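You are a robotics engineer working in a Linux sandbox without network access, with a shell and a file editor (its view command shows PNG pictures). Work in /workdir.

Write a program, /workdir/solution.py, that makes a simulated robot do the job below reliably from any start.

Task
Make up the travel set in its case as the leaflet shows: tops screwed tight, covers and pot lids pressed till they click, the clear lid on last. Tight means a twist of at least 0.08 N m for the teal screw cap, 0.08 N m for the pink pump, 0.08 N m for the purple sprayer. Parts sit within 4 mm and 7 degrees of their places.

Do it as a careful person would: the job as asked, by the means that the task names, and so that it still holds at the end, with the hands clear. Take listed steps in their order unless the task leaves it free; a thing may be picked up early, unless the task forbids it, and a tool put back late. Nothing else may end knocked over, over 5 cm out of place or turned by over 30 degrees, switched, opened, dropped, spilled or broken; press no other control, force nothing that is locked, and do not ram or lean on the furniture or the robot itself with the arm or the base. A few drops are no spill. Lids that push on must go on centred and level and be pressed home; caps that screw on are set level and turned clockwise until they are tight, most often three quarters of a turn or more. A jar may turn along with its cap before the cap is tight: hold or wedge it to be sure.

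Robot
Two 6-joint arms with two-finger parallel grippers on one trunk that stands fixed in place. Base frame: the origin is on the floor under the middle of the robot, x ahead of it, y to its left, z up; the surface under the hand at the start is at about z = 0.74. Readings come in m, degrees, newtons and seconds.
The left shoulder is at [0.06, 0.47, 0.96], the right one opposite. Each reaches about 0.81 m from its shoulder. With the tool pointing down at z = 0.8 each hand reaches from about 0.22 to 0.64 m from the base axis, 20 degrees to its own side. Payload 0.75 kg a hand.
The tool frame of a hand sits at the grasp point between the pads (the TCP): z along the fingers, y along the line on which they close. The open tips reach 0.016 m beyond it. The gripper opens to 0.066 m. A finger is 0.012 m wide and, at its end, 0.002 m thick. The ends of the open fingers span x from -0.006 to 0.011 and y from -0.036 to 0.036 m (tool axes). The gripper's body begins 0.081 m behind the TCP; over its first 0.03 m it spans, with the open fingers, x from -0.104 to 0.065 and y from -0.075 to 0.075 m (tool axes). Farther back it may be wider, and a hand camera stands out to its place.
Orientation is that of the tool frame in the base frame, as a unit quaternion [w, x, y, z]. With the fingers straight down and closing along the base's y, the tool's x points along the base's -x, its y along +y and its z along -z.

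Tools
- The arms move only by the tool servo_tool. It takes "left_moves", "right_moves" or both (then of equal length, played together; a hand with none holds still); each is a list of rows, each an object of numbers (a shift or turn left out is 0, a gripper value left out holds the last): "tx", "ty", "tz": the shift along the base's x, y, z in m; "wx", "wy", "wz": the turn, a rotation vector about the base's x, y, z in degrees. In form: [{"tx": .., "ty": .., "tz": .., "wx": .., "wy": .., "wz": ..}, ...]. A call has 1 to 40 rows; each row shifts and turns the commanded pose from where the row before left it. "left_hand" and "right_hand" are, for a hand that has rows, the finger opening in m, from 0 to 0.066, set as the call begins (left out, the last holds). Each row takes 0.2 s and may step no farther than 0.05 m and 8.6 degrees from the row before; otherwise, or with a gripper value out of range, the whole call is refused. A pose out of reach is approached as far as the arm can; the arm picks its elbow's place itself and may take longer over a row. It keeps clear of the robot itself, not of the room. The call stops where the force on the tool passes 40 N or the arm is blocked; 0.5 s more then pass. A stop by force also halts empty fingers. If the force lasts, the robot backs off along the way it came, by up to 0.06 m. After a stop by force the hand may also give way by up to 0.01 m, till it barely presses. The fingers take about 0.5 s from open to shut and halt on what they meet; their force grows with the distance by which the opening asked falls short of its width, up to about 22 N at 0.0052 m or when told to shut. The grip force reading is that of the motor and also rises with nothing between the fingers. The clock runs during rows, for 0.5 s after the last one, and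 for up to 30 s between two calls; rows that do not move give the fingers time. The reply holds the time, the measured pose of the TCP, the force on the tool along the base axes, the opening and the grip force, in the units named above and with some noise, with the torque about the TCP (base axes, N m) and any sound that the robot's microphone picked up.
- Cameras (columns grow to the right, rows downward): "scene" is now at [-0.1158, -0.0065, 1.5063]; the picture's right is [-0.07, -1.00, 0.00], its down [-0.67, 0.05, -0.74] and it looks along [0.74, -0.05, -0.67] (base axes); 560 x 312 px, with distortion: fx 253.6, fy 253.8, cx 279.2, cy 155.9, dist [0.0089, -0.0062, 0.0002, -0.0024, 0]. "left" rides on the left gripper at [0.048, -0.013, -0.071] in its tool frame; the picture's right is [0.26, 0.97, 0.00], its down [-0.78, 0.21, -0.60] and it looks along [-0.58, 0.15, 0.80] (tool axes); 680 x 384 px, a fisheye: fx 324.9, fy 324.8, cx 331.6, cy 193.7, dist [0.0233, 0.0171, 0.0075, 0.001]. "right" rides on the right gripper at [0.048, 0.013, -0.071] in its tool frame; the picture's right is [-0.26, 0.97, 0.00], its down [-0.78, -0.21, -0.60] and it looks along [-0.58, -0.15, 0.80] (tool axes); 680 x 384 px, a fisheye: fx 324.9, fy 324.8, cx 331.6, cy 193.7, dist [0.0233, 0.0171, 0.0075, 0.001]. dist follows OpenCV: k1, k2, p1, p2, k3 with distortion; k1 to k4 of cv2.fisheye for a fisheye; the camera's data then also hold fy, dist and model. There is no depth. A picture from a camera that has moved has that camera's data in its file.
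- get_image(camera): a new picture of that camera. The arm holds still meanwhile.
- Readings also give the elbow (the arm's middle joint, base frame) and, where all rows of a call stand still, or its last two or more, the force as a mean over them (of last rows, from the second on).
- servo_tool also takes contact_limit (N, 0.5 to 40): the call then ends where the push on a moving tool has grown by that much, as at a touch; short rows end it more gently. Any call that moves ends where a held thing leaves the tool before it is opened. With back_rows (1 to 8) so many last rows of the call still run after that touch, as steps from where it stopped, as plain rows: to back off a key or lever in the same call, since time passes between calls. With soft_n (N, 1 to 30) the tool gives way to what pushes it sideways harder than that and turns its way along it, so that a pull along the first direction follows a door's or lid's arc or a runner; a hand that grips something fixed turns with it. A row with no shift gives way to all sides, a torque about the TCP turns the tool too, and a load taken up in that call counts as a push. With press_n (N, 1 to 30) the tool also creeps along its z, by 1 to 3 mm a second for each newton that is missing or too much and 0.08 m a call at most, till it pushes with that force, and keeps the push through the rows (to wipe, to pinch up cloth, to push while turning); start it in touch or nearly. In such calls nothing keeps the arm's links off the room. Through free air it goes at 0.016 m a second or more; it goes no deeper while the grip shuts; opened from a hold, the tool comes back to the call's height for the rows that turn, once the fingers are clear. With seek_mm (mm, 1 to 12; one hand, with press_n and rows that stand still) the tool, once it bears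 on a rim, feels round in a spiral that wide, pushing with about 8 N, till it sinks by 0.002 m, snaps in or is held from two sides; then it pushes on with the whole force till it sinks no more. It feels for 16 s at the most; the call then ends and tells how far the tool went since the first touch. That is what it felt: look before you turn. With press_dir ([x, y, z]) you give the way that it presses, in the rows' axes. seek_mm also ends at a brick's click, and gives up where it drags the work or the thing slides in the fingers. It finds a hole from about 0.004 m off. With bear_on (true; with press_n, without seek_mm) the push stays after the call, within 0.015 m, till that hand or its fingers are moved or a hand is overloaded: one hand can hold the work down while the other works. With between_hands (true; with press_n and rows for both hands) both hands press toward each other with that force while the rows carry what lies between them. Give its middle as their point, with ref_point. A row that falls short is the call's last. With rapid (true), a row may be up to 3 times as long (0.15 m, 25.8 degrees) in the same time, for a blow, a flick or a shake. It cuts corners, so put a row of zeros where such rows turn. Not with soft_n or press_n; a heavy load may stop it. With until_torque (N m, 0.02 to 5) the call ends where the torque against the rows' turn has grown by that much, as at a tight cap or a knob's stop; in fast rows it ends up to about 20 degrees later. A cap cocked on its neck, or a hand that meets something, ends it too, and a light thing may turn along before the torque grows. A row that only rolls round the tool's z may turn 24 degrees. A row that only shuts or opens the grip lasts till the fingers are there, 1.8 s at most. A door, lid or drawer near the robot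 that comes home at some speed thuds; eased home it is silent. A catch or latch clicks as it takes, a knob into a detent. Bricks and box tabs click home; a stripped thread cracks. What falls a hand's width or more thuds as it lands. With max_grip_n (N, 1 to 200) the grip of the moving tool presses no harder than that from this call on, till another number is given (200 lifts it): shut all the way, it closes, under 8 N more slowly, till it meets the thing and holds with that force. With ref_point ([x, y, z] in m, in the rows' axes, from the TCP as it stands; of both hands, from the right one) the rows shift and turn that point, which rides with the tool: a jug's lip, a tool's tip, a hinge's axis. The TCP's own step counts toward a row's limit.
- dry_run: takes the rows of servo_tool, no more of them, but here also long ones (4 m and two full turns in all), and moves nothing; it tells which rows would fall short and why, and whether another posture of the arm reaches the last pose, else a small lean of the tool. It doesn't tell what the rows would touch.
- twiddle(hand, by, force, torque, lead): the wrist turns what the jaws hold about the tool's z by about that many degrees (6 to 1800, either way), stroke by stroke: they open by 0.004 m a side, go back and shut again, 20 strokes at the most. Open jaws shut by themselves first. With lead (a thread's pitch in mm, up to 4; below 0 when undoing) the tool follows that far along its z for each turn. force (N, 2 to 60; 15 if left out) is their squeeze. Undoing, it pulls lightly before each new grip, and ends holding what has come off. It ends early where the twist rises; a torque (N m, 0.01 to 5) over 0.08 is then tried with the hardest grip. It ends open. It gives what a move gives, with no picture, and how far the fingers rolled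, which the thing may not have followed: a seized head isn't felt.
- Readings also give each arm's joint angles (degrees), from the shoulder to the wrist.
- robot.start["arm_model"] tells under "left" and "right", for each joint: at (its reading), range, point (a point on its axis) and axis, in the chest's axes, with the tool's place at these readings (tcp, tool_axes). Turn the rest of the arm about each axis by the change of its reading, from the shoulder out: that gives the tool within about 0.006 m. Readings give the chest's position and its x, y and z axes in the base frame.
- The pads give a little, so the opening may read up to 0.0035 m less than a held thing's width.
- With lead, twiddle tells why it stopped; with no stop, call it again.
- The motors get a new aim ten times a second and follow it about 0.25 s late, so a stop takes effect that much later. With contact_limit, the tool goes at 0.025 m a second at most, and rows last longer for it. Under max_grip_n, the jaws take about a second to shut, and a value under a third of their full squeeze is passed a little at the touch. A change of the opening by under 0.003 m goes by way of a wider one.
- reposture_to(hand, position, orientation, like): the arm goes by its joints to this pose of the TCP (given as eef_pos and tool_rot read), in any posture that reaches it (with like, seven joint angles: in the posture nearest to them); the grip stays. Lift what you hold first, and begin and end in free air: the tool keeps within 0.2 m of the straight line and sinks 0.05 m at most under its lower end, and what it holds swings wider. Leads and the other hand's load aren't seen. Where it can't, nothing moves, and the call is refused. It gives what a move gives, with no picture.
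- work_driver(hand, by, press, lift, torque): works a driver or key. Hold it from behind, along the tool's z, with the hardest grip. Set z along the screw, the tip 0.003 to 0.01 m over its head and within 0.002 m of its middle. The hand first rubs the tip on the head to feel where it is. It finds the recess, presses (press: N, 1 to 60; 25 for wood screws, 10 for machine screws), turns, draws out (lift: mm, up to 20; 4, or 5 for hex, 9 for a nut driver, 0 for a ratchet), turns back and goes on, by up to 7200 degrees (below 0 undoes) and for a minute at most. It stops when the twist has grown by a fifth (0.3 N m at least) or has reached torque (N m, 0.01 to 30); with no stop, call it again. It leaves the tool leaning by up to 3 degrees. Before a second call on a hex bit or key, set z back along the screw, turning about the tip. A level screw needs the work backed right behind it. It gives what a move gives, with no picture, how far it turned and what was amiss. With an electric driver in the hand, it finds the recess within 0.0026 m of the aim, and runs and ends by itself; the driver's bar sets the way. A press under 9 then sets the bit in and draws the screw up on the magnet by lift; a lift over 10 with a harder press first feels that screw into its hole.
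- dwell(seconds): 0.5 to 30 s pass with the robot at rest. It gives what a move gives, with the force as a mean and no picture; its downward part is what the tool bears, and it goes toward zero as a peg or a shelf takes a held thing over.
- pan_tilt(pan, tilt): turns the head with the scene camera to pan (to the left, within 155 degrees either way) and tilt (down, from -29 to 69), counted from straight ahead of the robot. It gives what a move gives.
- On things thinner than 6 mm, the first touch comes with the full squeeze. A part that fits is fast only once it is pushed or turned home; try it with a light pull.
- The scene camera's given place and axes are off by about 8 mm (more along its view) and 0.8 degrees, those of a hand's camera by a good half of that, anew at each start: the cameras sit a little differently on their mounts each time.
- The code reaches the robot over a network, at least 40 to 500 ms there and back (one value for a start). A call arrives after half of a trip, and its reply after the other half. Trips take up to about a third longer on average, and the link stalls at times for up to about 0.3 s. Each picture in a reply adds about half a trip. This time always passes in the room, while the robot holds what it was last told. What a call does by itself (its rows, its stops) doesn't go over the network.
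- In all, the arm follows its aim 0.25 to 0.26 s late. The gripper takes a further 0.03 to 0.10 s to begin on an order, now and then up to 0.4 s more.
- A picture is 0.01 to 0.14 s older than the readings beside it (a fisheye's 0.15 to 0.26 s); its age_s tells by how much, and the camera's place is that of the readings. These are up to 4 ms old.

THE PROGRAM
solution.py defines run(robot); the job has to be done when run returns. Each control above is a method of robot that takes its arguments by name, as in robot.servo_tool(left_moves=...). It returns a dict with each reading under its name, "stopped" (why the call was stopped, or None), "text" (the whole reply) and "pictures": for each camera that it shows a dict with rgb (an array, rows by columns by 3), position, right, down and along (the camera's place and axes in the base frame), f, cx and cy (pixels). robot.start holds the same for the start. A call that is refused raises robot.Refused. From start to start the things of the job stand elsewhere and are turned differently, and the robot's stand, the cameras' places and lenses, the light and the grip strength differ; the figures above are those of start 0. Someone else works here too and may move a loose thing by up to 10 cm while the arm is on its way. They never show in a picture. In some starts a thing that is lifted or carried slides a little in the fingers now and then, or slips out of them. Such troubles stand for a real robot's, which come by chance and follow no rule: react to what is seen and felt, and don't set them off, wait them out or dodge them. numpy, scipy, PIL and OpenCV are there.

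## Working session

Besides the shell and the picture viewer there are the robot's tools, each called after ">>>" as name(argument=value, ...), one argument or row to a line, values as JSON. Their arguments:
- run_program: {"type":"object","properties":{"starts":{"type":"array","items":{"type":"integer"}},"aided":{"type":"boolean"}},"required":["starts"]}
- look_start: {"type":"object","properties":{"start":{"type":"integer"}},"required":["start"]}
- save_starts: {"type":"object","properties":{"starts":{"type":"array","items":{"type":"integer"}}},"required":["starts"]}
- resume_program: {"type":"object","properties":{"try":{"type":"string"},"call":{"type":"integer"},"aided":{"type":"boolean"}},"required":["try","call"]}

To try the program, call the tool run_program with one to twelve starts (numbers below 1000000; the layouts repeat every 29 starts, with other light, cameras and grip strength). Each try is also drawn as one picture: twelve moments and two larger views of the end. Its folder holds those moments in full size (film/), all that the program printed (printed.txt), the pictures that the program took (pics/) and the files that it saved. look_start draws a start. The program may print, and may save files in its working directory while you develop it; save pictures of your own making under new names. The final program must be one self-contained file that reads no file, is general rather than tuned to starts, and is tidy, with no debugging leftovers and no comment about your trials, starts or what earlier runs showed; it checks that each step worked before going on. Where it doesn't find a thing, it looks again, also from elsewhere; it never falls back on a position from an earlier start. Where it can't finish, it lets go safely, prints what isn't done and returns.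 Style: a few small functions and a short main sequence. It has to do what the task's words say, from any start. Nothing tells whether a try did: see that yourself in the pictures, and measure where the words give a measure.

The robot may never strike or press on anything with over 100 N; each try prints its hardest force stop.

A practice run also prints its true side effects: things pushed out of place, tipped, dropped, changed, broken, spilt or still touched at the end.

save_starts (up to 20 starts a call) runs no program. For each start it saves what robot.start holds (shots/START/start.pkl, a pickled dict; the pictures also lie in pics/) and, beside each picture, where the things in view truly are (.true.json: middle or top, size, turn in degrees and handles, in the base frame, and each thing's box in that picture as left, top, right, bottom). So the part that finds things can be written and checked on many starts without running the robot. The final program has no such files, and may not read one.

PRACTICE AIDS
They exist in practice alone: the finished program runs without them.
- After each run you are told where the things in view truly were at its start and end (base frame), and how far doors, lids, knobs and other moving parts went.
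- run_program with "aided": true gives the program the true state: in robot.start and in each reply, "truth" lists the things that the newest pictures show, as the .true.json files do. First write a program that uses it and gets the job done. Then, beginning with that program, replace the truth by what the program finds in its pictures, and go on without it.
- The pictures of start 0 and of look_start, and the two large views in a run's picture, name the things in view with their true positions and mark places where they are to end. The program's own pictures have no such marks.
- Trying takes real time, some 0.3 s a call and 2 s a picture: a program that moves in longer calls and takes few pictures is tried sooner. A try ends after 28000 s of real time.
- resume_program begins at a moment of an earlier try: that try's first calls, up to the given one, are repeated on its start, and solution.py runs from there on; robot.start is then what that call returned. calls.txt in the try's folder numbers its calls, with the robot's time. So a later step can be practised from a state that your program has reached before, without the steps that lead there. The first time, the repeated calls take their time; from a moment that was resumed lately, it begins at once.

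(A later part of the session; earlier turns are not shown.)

View /workdir/v/last.png

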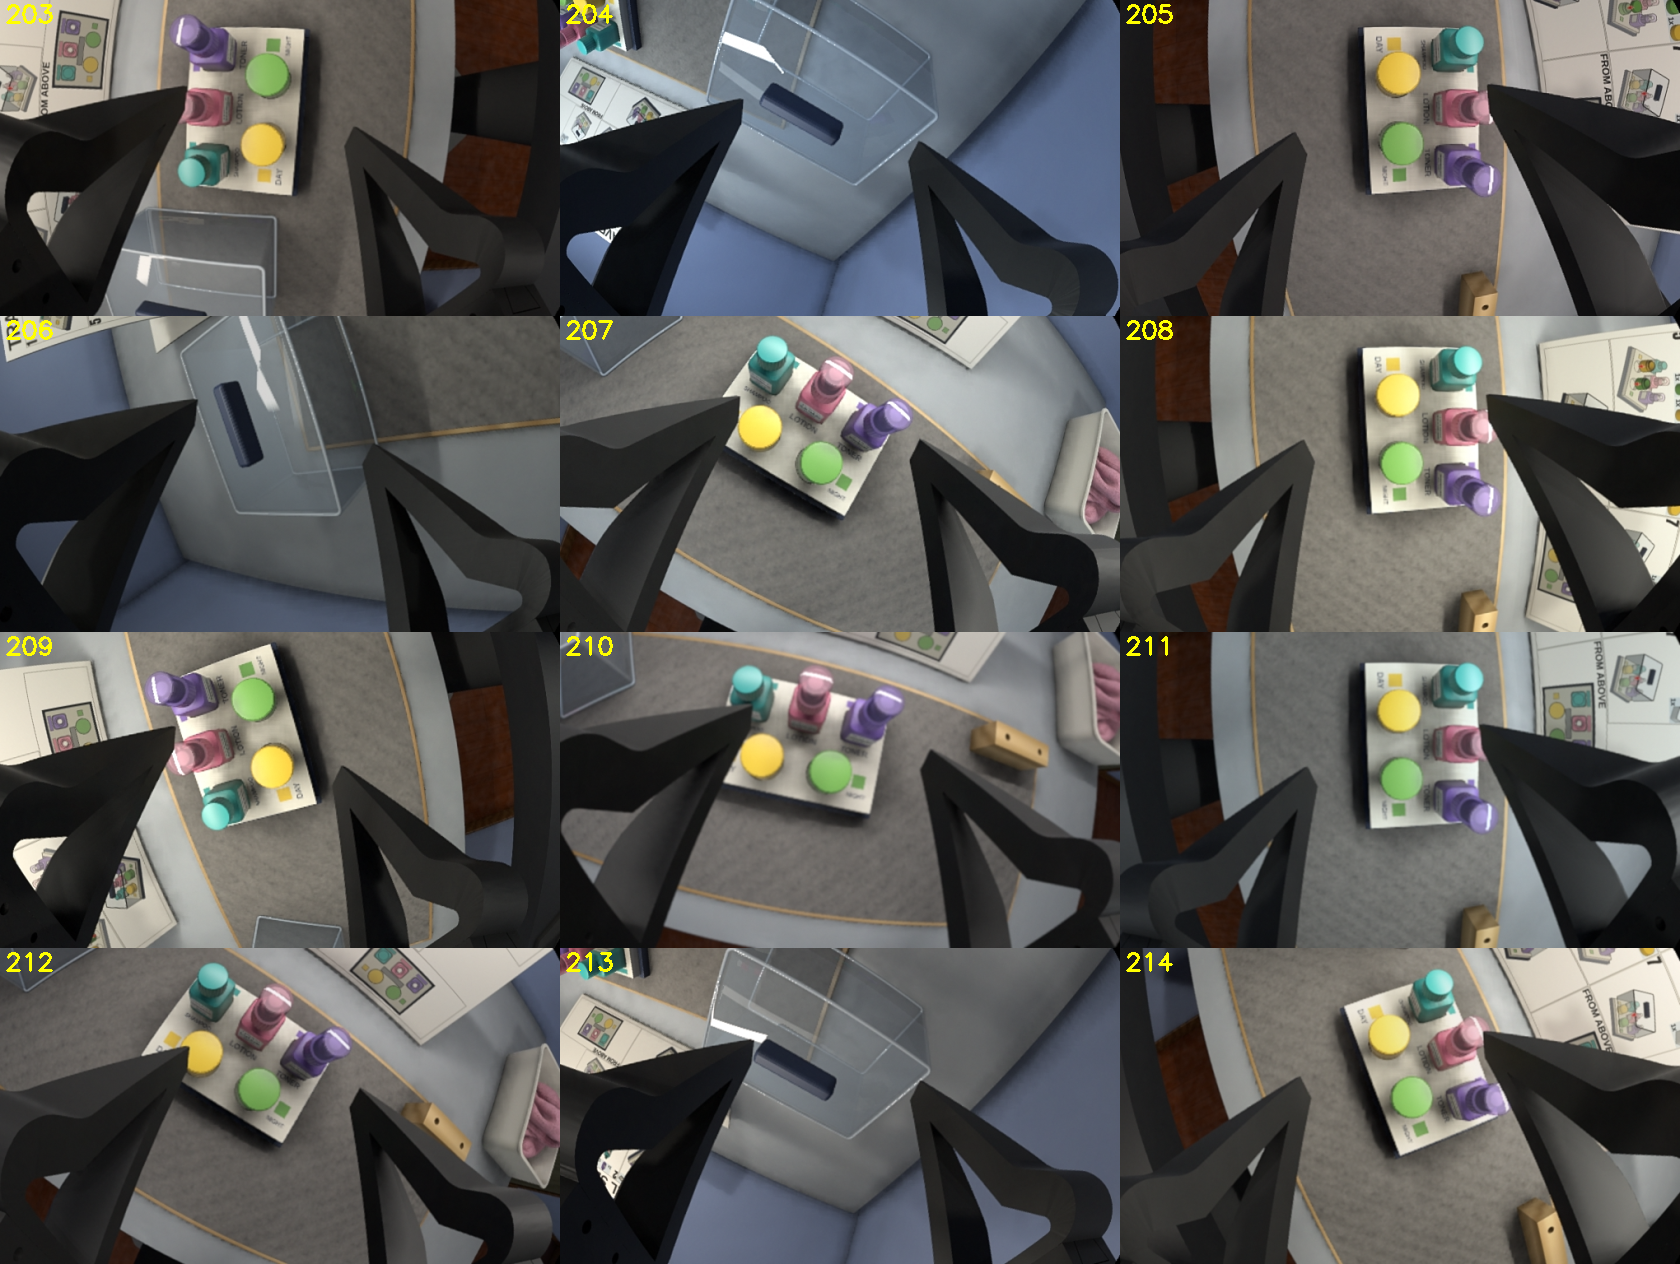

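>>> run_program(
  starts=[215,216,217,218,219,220,221,222,223,224,225,226],
  aided=false,
)

```text
start 215: the program ran to its end; ended at 1217 s after 854 calls; force stops 0; side effects: none; picture: runs/053_start215/film.png
truly, at the start (base frame, m): teal travel bottle middle [0.348, 0.134, 0.79], turned 28.0 degrees; pink travel bottle middle [0.318, 0.353, 0.79], turned 28.0 degrees; purple travel bottle middle [0.357, -0.032, 0.79], turned -169.0 degrees; yellow travel pot middle [0.389, 0.307, 0.768], turned 41.0 degrees; green travel pot middle [0.315, 0.253, 0.768], turned 127.0 degrees; clear case lid middle [0.547, 0.312, 0.816], turned -80.0 degrees; teal screw cap middle [0.314, -0.346, 0.757], turned 103.0 degrees; pink pump middle [0.286, -0.117, 0.757], turned 17.0 degrees; purple sprayer middle [0.402, -0.107, 0.76], turned -110.0 degrees; pink pump cover middle [0.549, -0.181, 0.762], turned 114.0 degrees; purple sprayer cover middle [0.314, -0.203, 0.762], turned 117.0 degrees; yellow pot lid middle [0.727, -0.33, 0.748], turned -17.0 degrees; green pot lid middle [0.482, -0.333, 0.756], turned 31.0 degrees; travel case middle [0.495, 0.018, 0.764], turned -90.0 degrees; brown felt board middle [0.455, 0.018, 0.771], turned -90.0 degrees
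truly, at the end (base frame, m): teal travel bottle middle [0.522, 0.074, 0.796], turned -92.0 degrees; pink travel bottle middle [0.521, 0.018, 0.796], turned -91.0 degrees; purple travel bottle middle [0.519, -0.039, 0.796], turned -92.0 degrees; yellow travel pot middle [0.465, 0.051, 0.786], turned 152.0 degrees; green travel pot middle [0.464, -0.014, 0.786], turned -2.0 degrees; clear case lid middle [0.494, 0.018, 0.832], turned -91.0 degrees; teal screw cap middle [0.522, 0.074, 0.832], turned -70.0 degrees; pink pump middle [0.521, 0.018, 0.82], turned 40.0 degrees; purple sprayer middle [0.519, -0.039, 0.82], turned 86.0 degrees; pink pump cover middle [0.521, 0.018, 0.855], turned -142.0 degrees; purple sprayer cover middle [0.519, -0.039, 0.855], turned 60.0 degrees; yellow pot lid middle [0.465, 0.051, 0.805], turned 42.0 degrees; green pot lid middle [0.464, -0.014, 0.805], turned -5.0 degrees
truly, parts that move: pedal bin lid turns from 0 (shut) to 94 (open) degrees: -0 at the start, -0 to -0 on the way, -0 at the end
The travel set is made up.

start 216: the program ran to its end; ended at 1441 s after 890 calls; force stops 0; side effects: none; picture: runs/053_start216/film.png
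truly, at the start (base frame, m): teal travel bottle middle [0.438, 0.265, 0.79], turned 176.0 degrees; pink travel bottle middle [0.318, 0.446, 0.757], turned -11.0 degrees; purple travel bottle middle [0.321, 0.153, 0.79], turned -61.0 degrees; yellow travel pot middle [0.29, 0.278, 0.766], turned -70.0 degrees; green travel pot middle [0.41, 0.211, 0.768], turned 93.0 degrees; clear case lid middle [0.517, 0.396, 0.816], turned 5.0 degrees; teal screw cap middle [0.315, -0.05, 0.757], turned -60.0 degrees; pink pump middle [0.367, 0.048, 0.76], turned 127.0 degrees; purple sprayer middle [0.519, -0.312, 0.76], turned 149.0 degrees; pink pump cover middle [0.314, -0.31, 0.762], turned -133.0 degrees; purple sprayer cover middle [0.488, -0.388, 0.753], turned -171.0 degrees; yellow pot lid middle [0.441, -0.375, 0.753], turned 105.0 degrees; green pot lid middle [0.358, -0.12, 0.756], turned 54.0 degrees; brown felt board middle [0.455, 0.018, 0.771], turned -90.0 degrees; travel case middle [0.495, 0.018, 0.764], turned -90.0 degrees
truly, at the end (base frame, m): teal travel bottle middle [0.519, 0.075, 0.796], turned -92.0 degrees; pink travel bottle middle [0.519, 0.02, 0.796], turned -90.0 degrees; purple travel bottle middle [0.519, -0.036, 0.796], turned -91.0 degrees; yellow travel pot middle [0.463, 0.051, 0.786], turned 127.0 degrees; green travel pot middle [0.463, -0.011, 0.786], turned 78.0 degrees; clear case lid middle [0.493, 0.019, 0.832], turned -90.0 degrees; teal screw cap middle [0.519, 0.075, 0.832], turned 17.0 degrees; pink pump middle [0.519, 0.02, 0.82], turned 91.0 degrees; purple sprayer middle [0.519, -0.036, 0.82], turned 62.0 degrees; pink pump cover middle [0.519, 0.02, 0.855], turned -22.0 degrees; purple sprayer cover middle [0.519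, -0.036, 0.855], turned -166.0 degrees; yellow pot lid middle [0.463, 0.051, 0.805], turned -136.0 degrees; green pot lid middle [0.463, -0.011, 0.805], turned -8.0 degrees
truly, parts that move: pedal bin lid turns from 0 (shut) to 94 (open) degrees: -0 at the start, -0 to -0 on the way, -0 at the end
The travel set is made up.

start 217: the program ran to its end; ended at 1683 s after 1181 calls; force stops 0; side effects: none; picture: runs/053_start217/film.png
truly, at the start (base frame, m): teal travel bottle middle [0.417, 0.15, 0.79], turned -33.0 degrees; pink travel bottle middle [0.361, 0.248, 0.79], turned -5.0 degrees; purple travel bottle middle [0.338, 0.466, 0.763], turned -175.0 degrees; yellow travel pot middle [0.399, 0.306, 0.768], turned 61.0 degrees; green travel pot middle [0.335, -0.08, 0.768], turned 104.0 degrees; clear case lid middle [0.541, 0.245, 0.816], turned 82.0 degrees; teal screw cap middle [0.281, -0.303, 0.753], turned -98.0 degrees; pink pump middle [0.584, -0.155, 0.76], turned -157.0 degrees; purple sprayer middle [0.501, -0.13, 0.76], turned -49.0 degrees; pink pump cover middle [0.314, -0.238, 0.762], turned -148.0 degrees; purple sprayer cover middle [0.309, -0.142, 0.762], turned -92.0 degrees; yellow pot lid middle [0.446, -0.189, 0.756], turned 12.0 degrees; green pot lid middle [0.547, -0.37, 0.754], turned -46.0 degrees; travel case middle [0.495, 0.018, 0.764], turned -90.0 degrees; brown felt board middle [0.455, 0.018, 0.771], turned -90.0 degrees; travel set leaflet middle [0.769, -0.007, 0.873], turned -101.0 degrees
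truly, at the end (base frame, m): teal travel bottle middle [0.521, 0.073, 0.796], turned -93.0 degrees; pink travel bottle middle [0.52, 0.016, 0.796], turned -91.0 degrees; purple travel bottle middle [0.519, -0.039, 0.796], turned -91.0 degrees; yellow travel pot middle [0.465, 0.05, 0.786], turned 97.0 degrees; green travel pot middle [0.464, -0.014, 0.786], turned -18.0 degrees; clear case lid middle [0.494, 0.017, 0.832], turned 89.0 degrees; teal screw cap middle [0.521, 0.073, 0.832], turned -178.0 degrees; pink pump middle [0.52, 0.016, 0.82], turned 103.0 degrees; purple sprayer middle [0.519, -0.039, 0.82], turned 78.0 degrees; pink pump cover middle [0.52, 0.016, 0.855], turned 151.0 degrees; purple sprayer cover middle [0.519, -0.039, 0.855], turned -150.0 degrees; yellow pot lid middle [0.465, 0.05, 0.805], turned -59.0 degrees; green pot lid middle [0.464, -0.014, 0.805], turned 49.0 degrees
truly, parts that move: pedal bin lid turns from 0 (shut) to 94 (open) degrees: -0 at the start, -0 to -0 on the way, -0 at the end
A setback with the purple bottle: stopped in row 9 (right hand): the held thing left the tool; the commanded pose is now the measured one.
A setback with the purple bottle: the purple bottle does not go into its place.
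A setback with the clear lid: stopped in row 2 (left hand): the held thing left the tool; the commanded pose is now the measured one.
The travel set is made up.

start 218: the program ran to its end; ended at 1239 s after 865 calls; force stops 0; side effects: none; picture: runs/053_start218/film.png
truly, at the start (base frame, m): teal travel bottle middle [0.321, 0.113, 0.79], turned -29.0 degrees; pink travel bottle middle [0.414, 0.155, 0.79], turned 41.0 degrees; purple travel bottle middle [0.353, 0.03, 0.79], turned 138.0 degrees; yellow travel pot middle [0.423, 0.219, 0.768], turned -105.0 degrees; green travel pot middle [0.51, -0.187, 0.768], turned 177.0 degrees; clear case lid middle [0.505, 0.405, 0.816], turned 110.0 degrees; teal screw cap middle [0.29, -0.247, 0.753], turned -3.0 degrees; pink pump middle [0.716, -0.309, 0.753], turned 17.0 degrees; purple sprayer middle [0.576, -0.34, 0.76], turned 81.0 degrees; pink pump cover middle [0.56, -0.149, 0.762], turned -154.0 degrees; purple sprayer cover middle [0.36, -0.318, 0.762], turned -141.0 degrees; yellow pot lid middle [0.338, -0.383, 0.748], turned 60.0 degrees; green pot lid middle [0.449, -0.333, 0.756], turned -70.0 degrees; travel case middle [0.495, 0.018, 0.764], turned -90.0 degrees; brown felt board middle [0.455, 0.018, 0.771], turned -90.0 degrees
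truly, at the end (base frame, m): teal travel bottle middle [0.522, 0.074, 0.796], turned -93.0 degrees; pink travel bottle middle [0.521, 0.018, 0.796], turned -92.0 degrees; purple travel bottle middle [0.521, -0.038, 0.796], turned -92.0 degrees; yellow travel pot middle [0.466, 0.051, 0.786], turned -129.0 degrees; green travel pot middle [0.466, -0.014, 0.786], turned -166.0 degrees; clear case lid middle [0.494, 0.017, 0.832], turned -91.0 degrees; teal screw cap middle [0.522, 0.074, 0.832], turned -126.0 degrees; pink pump middle [0.521, 0.018, 0.82], turned 77.0 degrees; purple sprayer middle [0.521, -0.038, 0.82], turned 85.0 degrees; pink pump cover middle [0.521, 0.018, 0.855], turned -120.0 degrees; purple sprayer cover middle [0.521, -0.038, 0.855], turned 179.0 degrees; yellow pot lid middle [0.466, 0.051, 0.805], turned 15.0 degrees; green pot lid middle [0.466, -0.014, 0.805], turned -15.0 degrees
The travel set is made up.

start 219: the program ran to its end; ended at 1712 s after 975 calls; force stops 0; side effects: none; picture: runs/053_start219/film.png
truly, at the start (base frame, m): teal travel bottle middle [0.378, 0.388, 0.79], turned -93.0 degrees; pink travel bottle middle [0.31, 0.313, 0.79], turned -148.0 degrees; purple travel bottle middle [0.29, 0.535, 0.757], turned 71.0 degrees; yellow travel pot middle [0.402, 0.46, 0.765], turned -163.0 degrees; green travel pot middle [0.275, -0.024, 0.768], turned 44.0 degrees; clear case lid middle [0.475, 0.323, 0.816], turned -90.0 degrees; teal screw cap middle [0.552, 0.005, 0.757], turned 77.0 degrees; pink pump middle [0.472, -0.142, 0.76], turned 123.0 degrees; purple sprayer middle [0.565, -0.062, 0.753], turned 59.0 degrees; pink pump cover middle [0.515, -0.337, 0.753], turned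 -178.0 degrees; purple sprayer cover middle [0.585, -0.198, 0.753], turned 90.0 degrees; yellow pot lid middle [0.331, -0.191, 0.756], turned 175.0 degrees; green pot lid middle [0.347, -0.273, 0.756], turned -171.0 degrees; brown felt board middle [0.405, 0.068, 0.771], turned -90.0 degrees; travel case middle [0.445, 0.068, 0.764], turned -90.0 degrees; travel set leaflet middle [0.717, 0.136, 0.873], turned -91.0 degrees
truly, at the end (base frame, m): teal travel bottle middle [0.472, 0.122, 0.796], turned -92.0 degrees; pink travel bottle middle [0.471, 0.066, 0.796], turned -93.0 degrees; purple travel bottle middle [0.471, 0.01, 0.796], turned -91.0 degrees; green travel pot middle [0.416, 0.035, 0.786], turned -132.0 degrees; clear case lid middle [0.444, 0.065, 0.832], turned -91.0 degrees; teal screw cap middle [0.472, 0.122, 0.832], turned 168.0 degrees; pink pump middle [0.471, 0.066, 0.82], turned -172.0 degrees; purple sprayer middle [0.471, 0.01, 0.82], turned 33.0 degrees; pink pump cover middle [0.471, 0.066, 0.855], turned 11.0 degrees; purple sprayer cover middle [0.471, 0.01, 0.855], turned 45.0 degrees; yellow pot lid middle [0.416, 0.098, 0.805], turned -143.0 degrees; green pot lid middle [0.416, 0.035, 0.805], turned 121.0 degrees
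A setback with the pink pump: the fingers do not get round the pink pump.
A setback with the pink pump: the fingers do not get round the pink pump.
The travel set is made up.

start 220: the program ran to its end; ended at 1379 s after 999 calls; force stops 0; side effects: none; picture: runs/053_start220/film.png
truly, at the start (base frame, m): teal travel bottle middle [0.506, 0.19, 0.79], turned 117.0 degrees; pink travel bottle middle [0.405, 0.395, 0.79], turned -17.0 degrees; purple travel bottle middle [0.305, 0.387, 0.79], turned 171.0 degrees; yellow travel pot middle [0.32, -0.092, 0.768], turned -64.0 degrees; green travel pot middle [0.302, 0.225, 0.768], turned -15.0 degrees; clear case lid middle [0.586, 0.352, 0.814], turned 110.0 degrees; teal screw cap middle [0.395, -0.064, 0.757], turned 13.0 degrees; pink pump middle [0.535, -0.447, 0.758], turned -167.0 degrees; purple sprayer middle [0.559, -0.16, 0.76], turned 10.0 degrees; pink pump cover middle [0.633, -0.194, 0.753], turned -90.0 degrees; purple sprayer cover middle [0.476, -0.12, 0.762], turned -102.0 degrees; yellow pot lid middle [0.615, -0.022, 0.755], turned 83.0 degrees; green pot lid middle [0.442, -0.223, 0.756], turned 85.0 degrees; travel case middle [0.495, 0.018, 0.764], turned -90.0 degrees; brown felt board middle [0.455, 0.018, 0.771], turned -90.0 degrees; travel set leaflet middle [0.752, 0.016, 0.873], turned -89.0 degrees
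truly, at the end (base frame, m): teal travel bottle middle [0.522, 0.075, 0.796], turned -92.0 degrees; pink travel bottle middle [0.522, 0.019, 0.796], turned -91.0 degrees; purple travel bottle middle [0.523, -0.037, 0.796], turned -91.0 degrees; yellow travel pot middle [0.466, 0.05, 0.786], turned -47.0 degrees; green travel pot middle [0.466, -0.013, 0.786], turned 87.0 degrees; clear case lid middle [0.494, 0.02, 0.832], turned 90.0 degrees; teal screw cap middle [0.522, 0.075, 0.832], turned 19.0 degrees; pink pump middle [0.522, 0.019, 0.82], turned -12.0 degrees; purple sprayer middle [0.523, -0.037, 0.82], turned -165.0 degrees; pink pump cover middle [0.522, 0.019, 0.855], turned -60.0 degrees; purple sprayer cover middle [0.523, -0.037, 0.855], turned -33.0 degrees; yellow pot lid middle [0.466, 0.05, 0.805], turned 111.0 degrees; green pot lid middle [0.466, -0.013, 0.805], turned 34.0 degrees
A setback with the purple cover: the fingers have missed the purple cover.
The travel set is made up.

start 221: the program ran to its end; ended at 1685 s after 1034 calls; force stops 0; side effects: none; picture: runs/053_start221/film.png
truly, at the start (base frame, m): teal travel bottle middle [0.552, 0.237, 0.79], turned -145.0 degrees; pink travel bottle middle [0.351, 0.262, 0.79], turned 123.0 degrees; purple travel bottle middle [0.333, 0.486, 0.782], turned 98.0 degrees; yellow travel pot middle [0.602, 0.076, 0.768], turned -80.0 degrees; green travel pot middle [0.379, 0.026, 0.768], turned -101.0 degrees; clear case lid middle [0.496, 0.425, 0.816], turned 38.0 degrees; teal screw cap middle [0.628, -0.274, 0.752], turned -99.0 degrees; pink pump middle [0.482, -0.219, 0.76], turned -5.0 degrees; purple sprayer middle [0.305, -0.05, 0.765], turned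 167.0 degrees; pink pump cover middle [0.343, -0.343, 0.753], turned -175.0 degrees; purple sprayer cover middle [0.415, -0.239, 0.762], turned -81.0 degrees; yellow pot lid middle [0.551, -0.319, 0.754], turned 27.0 degrees; green pot lid middle [0.478, -0.328, 0.752], turned -31.0 degrees; travel case middle [0.495, 0.068, 0.764], turned -90.0 degrees; brown felt board middle [0.455, 0.068, 0.771], turned -90.0 degrees; travel set leaflet middle [0.753, 0.124, 0.873], turned -94.0 degrees
truly, at the end (base frame, m): teal travel bottle middle [0.523, 0.122, 0.796], turned -94.0 degrees; pink travel bottle middle [0.521, 0.067, 0.796], turned -92.0 degrees; purple travel bottle middle [0.518, 0.01, 0.796], turned -92.0 degrees; yellow travel pot middle [0.467, 0.101, 0.786], turned -48.0 degrees; green travel pot middle [0.464, 0.036, 0.786], turned -123.0 degrees; clear case lid middle [0.494, 0.067, 0.832], turned -92.0 degrees; teal screw cap middle [0.523, 0.122, 0.832], turned 129.0 degrees; pink pump middle [0.521, 0.067, 0.82], turned 109.0 degrees; purple sprayer middle [0.518, 0.01, 0.82], turned 79.0 degrees; pink pump cover middle [0.521, 0.067, 0.855], turned 29.0 degrees; purple sprayer cover middle [0.518, 0.01, 0.855], turned -122.0 degrees; yellow pot lid middle [0.467, 0.101, 0.805], turned 155.0 degrees; green pot lid middle [0.464, 0.036, 0.805], turned 96.0 degrees
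truly, parts that move: pedal bin lid turns from 0 (shut) to 94 (open) degrees: -0 at the start, -0 to -0 on the way, -0 at the end
A setback with the yellow pot: the yellow pot is not where it was.
The travel set is made up.

start 222: the program ran to its end; ended at 1355 s after 930 calls; force stops 0; side effects: none; picture: runs/053_start222/film.png
truly, at the start (base frame, m): teal travel bottle middle [0.469, 0.453, 0.763], turned 3.0 degrees; pink travel bottle middle [0.314, 0.467, 0.782], turned -68.0 degrees; purple travel bottle middle [0.48, 0.146, 0.79], turned 106.0 degrees; yellow travel pot middle [0.347, 0.054, 0.768], turned -166.0 degrees; green travel pot middle [0.414, 0.225, 0.768], turned -176.0 degrees; clear case lid middle [0.525, 0.273, 0.816], turned -90.0 degrees; teal screw cap middle [0.363, -0.325, 0.757], turned 12.0 degrees; pink pump middle [0.301, -0.238, 0.76], turned 57.0 degrees; purple sprayer middle [0.48, -0.332, 0.765], turned -163.0 degrees; pink pump cover middle [0.433, -0.109, 0.762], turned 52.0 degrees; purple sprayer cover middle [0.32, -0.068, 0.762], turned 48.0 degrees; yellow pot lid middle [0.617, -0.319, 0.754], turned 11.0 degrees; green pot lid middle [0.488, -0.195, 0.756], turned -73.0 degrees; brown felt board middle [0.455, 0.018, 0.771], turned -90.0 degrees; travel case middle [0.495, 0.018, 0.764], turned -90.0 degrees
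truly, at the end (base frame, m): teal travel bottle middle [0.522, 0.073, 0.796], turned -93.0 degrees; pink travel bottle middle [0.52, 0.017, 0.796], turned -92.0 degrees; purple travel bottle middle [0.52, -0.04, 0.796], turned -91.0 degrees; yellow travel pot middle [0.466, 0.049, 0.786], turned -171.0 degrees; green travel pot middle [0.464, -0.015, 0.786], turned 139.0 degrees; clear case lid middle [0.494, 0.018, 0.832], turned -91.0 degrees; teal screw cap middle [0.522, 0.073, 0.832], turned 150.0 degrees; pink pump middle [0.52, 0.017, 0.82], turned 177.0 degrees; purple sprayer middle [0.52, -0.04, 0.82], turned 149.0 degrees; pink pump cover middle [0.52, 0.017, 0.855], turned 17.0 degrees; purple sprayer cover middle [0.52, -0.04, 0.855], turned 83.0 degrees; yellow pot lid middle [0.466, 0.049, 0.805], turned 66.0 degrees; green pot lid middle [0.464, -0.015, 0.805], turned -17.0 degrees
truly, parts that move: pedal bin lid turns from 0 (shut) to 94 (open) degrees: -0 at the start, -0 to -0 on the way, -0 at the end
A setback with the teal bottle: the teal bottle is not where it was.
The travel set is made up.

start 223: the program ran to its end; ended at 1649 s after 972 calls; force stops 0; side effects: none; picture: runs/053_start223/film.png
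truly, at the start (base frame, m): teal travel bottle middle [0.368, 0.252, 0.79], turned -132.0 degrees; pink travel bottle middle [0.355, 0.389, 0.79], turned -172.0 degrees; purple travel bottle middle [0.364, 0.466, 0.782], turned 159.0 degrees; yellow travel pot middle [0.423, 0.188, 0.768], turned -89.0 degrees; green travel pot middle [0.309, -0.2, 0.768], turned 76.0 degrees; clear case lid middle [0.504, 0.329, 0.816], turned -108.0 degrees; teal screw cap middle [0.306, -0.113, 0.757], turned 47.0 degrees; pink pump middle [0.617, -0.034, 0.758], turned -145.0 degrees; purple sprayer middle [0.32, -0.328, 0.76], turned -31.0 degrees; pink pump cover middle [0.628, -0.211, 0.753], turned 94.0 degrees; purple sprayer cover middle [0.541, -0.399, 0.754], turned 124.0 degrees; yellow pot lid middle [0.472, -0.354, 0.756], turned 11.0 degrees; green pot lid middle [0.528, -0.209, 0.756], turned 176.0 degrees; brown felt board middle [0.455, 0.018, 0.771], turned -90.0 degrees; travel case middle [0.495, 0.018, 0.764], turned -90.0 degrees
truly, at the end (base frame, m): teal travel bottle middle [0.522, 0.074, 0.796], turned -93.0 degrees; pink travel bottle middle [0.522, 0.018, 0.796], turned -93.0 degrees; purple travel bottle middle [0.521, -0.038, 0.796], turned -92.0 degrees; yellow travel pot middle [0.466, 0.052, 0.786], turned -119.0 degrees; green travel pot middle [0.465, -0.012, 0.786], turned 110.0 degrees; clear case lid middle [0.494, 0.019, 0.832], turned 89.0 degrees; teal screw cap middle [0.522, 0.074, 0.832], turned -31.0 degrees; pink pump middle [0.522, 0.018, 0.82], turned -101.0 degrees; purple sprayer middle [0.521, -0.038, 0.82], turned -177.0 degrees; pink pump cover middle [0.522, 0.018, 0.855], turned 66.0 degrees; purple sprayer cover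 middle [0.521, -0.038, 0.855], turned -149.0 degrees; yellow pot lid middle [0.466, 0.052, 0.805], turned 110.0 degrees; green pot lid middle [0.465, -0.012, 0.805], turned -152.0 degrees
truly, parts that move: pedal bin lid turns from 0 (shut) to 94 (open) degrees: -0 at the start, -0 to -0 on the way, -0 at the end
The travel set is made up.

start 224: the program ran to its end; ended at 1544 s after 889 calls; force stops 0; side effects: none; picture: runs/053_start224/film.png
truly, at the start (base frame, m): teal travel bottle middle [0.422, 0.321, 0.79], turned 79.0 degrees; pink travel bottle middle [0.424, 0.501, 0.79], turned 12.0 degrees; purple travel bottle middle [0.342, 0.605, 0.782], turned 80.0 degrees; yellow travel pot middle [0.363, 0.395, 0.768], turned -70.0 degrees; green travel pot middle [0.579, -0.006, 0.768], turned 76.0 degrees; clear case lid middle [0.569, 0.521, 0.814], turned 179.0 degrees; teal screw cap middle [0.31, -0.174, 0.757], turned -150.0 degrees; pink pump middle [0.396, -0.099, 0.76], turned -175.0 degrees; purple sprayer middle [0.383, 0.067, 0.76], turned -129.0 degrees; pink pump cover middle [0.28, 0.161, 0.753], turned -88.0 degrees; purple sprayer cover middle [0.486, -0.164, 0.762], turned -143.0 degrees; yellow pot lid middle [0.555, -0.222, 0.753], turned -87.0 degrees; green pot lid middle [0.518, -0.048, 0.756], turned 17.0 degrees; brown felt board middle [0.455, 0.168, 0.771], turned -90.0 degrees; travel case middle [0.495, 0.168, 0.764], turned -90.0 degrees
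truly, at the end (base frame, m): teal travel bottle middle [0.523, 0.222, 0.796], turned -93.0 degrees; pink travel bottle middle [0.522, 0.166, 0.796], turned -91.0 degrees; purple travel bottle middle [0.522, 0.111, 0.796], turned -93.0 degrees; yellow travel pot middle [0.466, 0.2, 0.786], turned 2.0 degrees; green travel pot middle [0.466, 0.135, 0.786], turned 116.0 degrees; clear case lid middle [0.496, 0.168, 0.832], turned 89.0 degrees; teal screw cap middle [0.523, 0.222, 0.832], turned -72.0 degrees; pink pump middle [0.522, 0.166, 0.82], turned 109.0 degrees; purple sprayer middle [0.522, 0.111, 0.82], turned 121.0 degrees; pink pump cover middle [0.522, 0.166, 0.855], turned -60.0 degrees; purple sprayer cover middle [0.522, 0.111, 0.855], turned -56.0 degrees; yellow pot lid middle [0.466, 0.2, 0.805], turned 26.0 degrees; green pot lid middle [0.466, 0.135, 0.805], turned 83.0 degrees; travel case middle [0.495, 0.167, 0.764], turned -91.0 degrees
truly, parts that move: pedal bin lid turns from 0 (shut) to 94 (open) degrees: -0 at the start, -0 to -0 on the way, -0 at the end
The travel set is made up.

start 225: the program ran to its end; ended at 1600 s after 966 calls; force stops 0; side effects: none; picture: runs/053_start225/film.png
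truly, at the start (base frame, m): teal travel bottle middle [0.383, 0.216, 0.79], turned -176.0 degrees; pink travel bottle middle [0.488, 0.386, 0.79], turned 75.0 degrees; purple travel bottle middle [0.408, 0.351, 0.79], turned -83.0 degrees; yellow travel pot middle [0.428, 0.297, 0.768], turned -5.0 degrees; green travel pot middle [0.307, -0.134, 0.768], turned -63.0 degrees; clear case lid middle [0.568, 0.258, 0.816], turned -88.0 degrees; teal screw cap middle [0.595, -0.026, 0.757], turned 140.0 degrees; pink pump middle [0.651, -0.295, 0.753], turned 27.0 degrees; purple sprayer middle [0.502, -0.181, 0.76], turned -149.0 degrees; pink pump cover middle [0.444, -0.244, 0.762], turned -169.0 degrees; purple sprayer cover middle [0.372, -0.038, 0.762], turned -165.0 degrees; yellow pot lid middle [0.318, -0.327, 0.756], turned -136.0 degrees; green pot lid middle [0.514, -0.359, 0.756], turned -18.0 degrees; travel case middle [0.495, 0.018, 0.764], turned -90.0 degrees; brown felt board middle [0.455, 0.018, 0.771], turned -90.0 degrees
truly, at the end (base frame, m): teal travel bottle middle [0.528, 0.075, 0.796], turned -91.0 degrees; pink travel bottle middle [0.528, 0.019, 0.796], turned -91.0 degrees; purple travel bottle middle [0.527, -0.037, 0.796], turned -93.0 degrees; yellow travel pot middle [0.472, 0.052, 0.786], turned 30.0 degrees; green travel pot middle [0.471, -0.013, 0.786], turned -158.0 degrees; clear case lid middle [0.501, 0.02, 0.832], turned -90.0 degrees; teal screw cap middle [0.528, 0.075, 0.832], turned 114.0 degrees; pink pump middle [0.528, 0.019, 0.82], turned 162.0 degrees; purple sprayer middle [0.527, -0.037, 0.82], turned 180.0 degrees; pink pump cover middle [0.528, 0.019, 0.855], turned 165.0 degrees; purple sprayer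 cover middle [0.527, -0.037, 0.855], turned -134.0 degrees; yellow pot lid middle [0.472, 0.052, 0.805], turned 176.0 degrees; green pot lid middle [0.471, -0.013, 0.805], turned -95.0 degrees
The travel set is made up.

start 226: the program ran to its end; ended at 1271 s after 911 calls; force stops 0; side effects: none; picture: runs/053_start226/film.png
truly, at the start (base frame, m): teal travel bottle middle [0.446, 0.432, 0.782], turned 153.0 degrees; pink travel bottle middle [0.374, 0.451, 0.782], turned -165.0 degrees; purple travel bottle middle [0.304, 0.301, 0.79], turned -33.0 degrees; yellow travel pot middle [0.309, -0.23, 0.768], turned -26.0 degrees; green travel pot middle [0.33, 0.206, 0.768], turned 55.0 degrees; clear case lid middle [0.506, 0.238, 0.816], turned -62.0 degrees; teal screw cap middle [0.65, -0.293, 0.749], turned 47.0 degrees; pink pump middle [0.341, -0.172, 0.76], turned -156.0 degrees; purple sprayer middle [0.434, -0.103, 0.76], turned -96.0 degrees; pink pump cover middle [0.586, -0.163, 0.762], turned -126.0 degrees; purple sprayer cover middle [0.408, -0.397, 0.754], turned 172.0 degrees; yellow pot lid middle [0.505, -0.216, 0.756], turned 41.0 degrees; green pot lid middle [0.389, 0.009, 0.756], turned 156.0 degrees; travel case middle [0.495, 0.018, 0.764], turned -90.0 degrees; brown felt board middle [0.455, 0.018, 0.771], turned -90.0 degrees; travel set leaflet middle [0.748, 0.143, 0.873], turned -85.0 degrees
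truly, at the end (base frame, m): teal travel bottle middle [0.522, 0.074, 0.796], turned -90.0 degrees; pink travel bottle middle [0.521, 0.018, 0.796], turned -91.0 degrees; purple travel bottle middle [0.521, -0.037, 0.796], turned -90.0 degrees; yellow travel pot middle [0.465, 0.05, 0.786], turned 25.0 degrees; green travel pot middle [0.465, -0.013, 0.786], turned 52.0 degrees; clear case lid middle [0.495, 0.018, 0.832], turned -90.0 degrees; teal screw cap middle [0.522, 0.074, 0.832], turned 154.0 degrees; pink pump middle [0.521, 0.018, 0.82], turned 102.0 degrees; purple sprayer middle [0.521, -0.037, 0.82], turned 81.0 degrees; pink pump cover middle [0.521, 0.018, 0.855], turned -45.0 degrees; purple sprayer cover middle [0.521, -0.037, 0.855], turned 150.0 degrees; yellow pot lid middle [0.465, 0.05, 0.805], turned 99.0 degrees; green pot lid middle [0.465, -0.013, 0.805], turned 164.0 degrees
truly, parts that move: pedal bin lid turns from 0 (shut) to 94 (open) degrees: -0 at the start, -0 to -0 on the way, -0 at the end
The travel set is made up.
```

View /workdir/runs/053_start217/film.png

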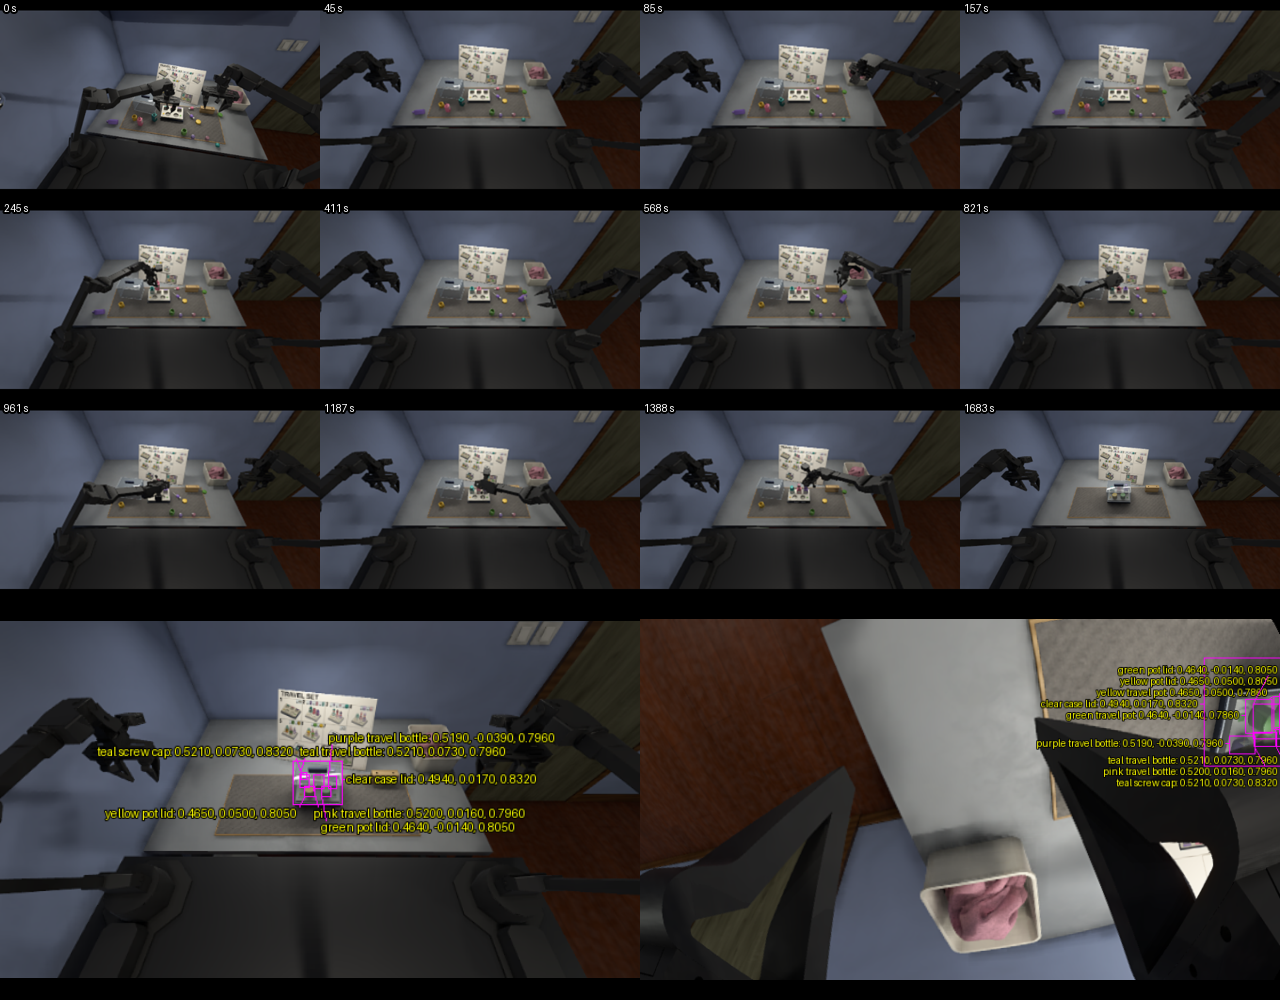

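```bash
cd /workdir && ls runs/053_start217/pics | grep png | head -3; grep get_image runs/053_start217/calls.txt | awk '{printf "%d:%s ", NR, $2}' | cut -c1-1500; cat dev/d4.py | head -30
```

```text
000_left.png
000_right.png
000_scene.png
1:6.5 2:12.7 3:15.7 4:18.5 5:22.1 6:26.5 7:29.8 8:34.2 9:37.9 10:39.9 11:48.8 12:51.8 13:54.8 14:58.5 15:62.7 16:65.7 17:70.2 18:73.8 19:75.7 20:78.8 21:80.8 22:82.8 23:84.8 24:86.8 25:88.8 26:91.1 27:93.4 28:95.4 29:102.7 30:104.8 31:106.9 32:109.0 33:111.2 34:113.2 35:115.3 36:117.4 37:119.6 38:139.8 39:142.4 40:145.6 41:148.1 42:153.5 43:156.7 44:159.1 45:161.5 46:182.1 47:191.2 48:192.8 49:200.8 50:202.7 51:222.8 52:225.0 53:232.0 54:233.6 55:245.3 56:247.1 57:269.7 58:271.9 59:284.9 60:291.9 61:293.7 62:307.9 63:318.8 64:326.8 65:330.9 66:332.6 67:344.7 68:355.1 69:362.7 70:364.3 71:380.1 72:383.6 73:385.8 74:389.1 75:391.7 76:411.0 77:412.8 78:414.5 79:426.3 80:428.1 81:443.1 82:445.0 83:459.6 84:461.4 85:477.2 86:479.0 87:498.1 88:499.9 89:514.8 90:516.6 91:538.5 92:550.5 93:554.0 94:556.6 95:559.4 96:563.2 97:565.7 98:568.1 99:570.8 100:573.8 101:576.4 102:582.4 103:584.1 104:595.1 105:605.5 106:615.4 107:617.0 108:625.6 109:627.3 110:652.6 111:655.2 112:660.9 113:666.8 114:668.4 115:678.6 116:689.7 117:697.0 118:701.0 119:702.6 120:713.2 121:715.0 122:727.8 123:729.7 124:736.9 125:755.1 126:770.7 127:786.6 128:805.3 129:821.0 130:831.0 131:842.5 132:859.2 133:862.0 134:863.9 135:875.7 136:884.6 137:892.8 138:896.9 139:901.7 140:906.3 141:912.7 142:914.4 143:924.1 144:933.2 145:939.7 146:943.8 147:945.7 148:958.2 149:973.8 150:991.8 151:993.6 152:1000.3 153:1015.3 154:1029.9 155:1044.1 156:1057.2 157:1070.8 158:1084.0 159:1097.4 160:1106.1 161:1120.0 162:1127.7 163:11
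exec(open('dev/lib.py').read())
# d4 pattern scale cols idx...
r=Run(sys.argv[1]);ims=[]
for i in map(int,sys.argv[4:]):
    x=r.D[i-1];ims.append(cv2.imdecode(x['pic']['rgb'],1))
mont(ims,'v/a.png',int(sys.argv[3]),float(sys.argv[2]))
```

```bash
cd /workdir && cat > dev/pm.py <<'E'
import sys,glob,re,cv2,numpy as np
d='runs/'+sys.argv[1]
ps=sorted([p for p in glob.glob(d+'/pics/*.png') if '/000_' not in p],key=lambda p:int(re.findall(r'/(\d+)_[a-z]+\.png',p)[0]))
ims=[]
for i in map(int,sys.argv[2:]):
    im=cv2.resize(cv2.imread(ps[i-1]),(560,316),interpolation=cv2.INTER_AREA)
    cv2.putText(im,str(i),(5,22),0,0.8,(0,255,255),2); ims.append(im)
while len(ims)%3: ims.append(ims[0]*0)
cv2.imwrite('v/pm.png',np.vstack([np.hstack(ims[i:i+3]) for i in range(0,len(ims),3)]))
E
python dev/pm.py 053_start217 69 70 72 77 78 79 80 86 90
```

```text
(no output)
```

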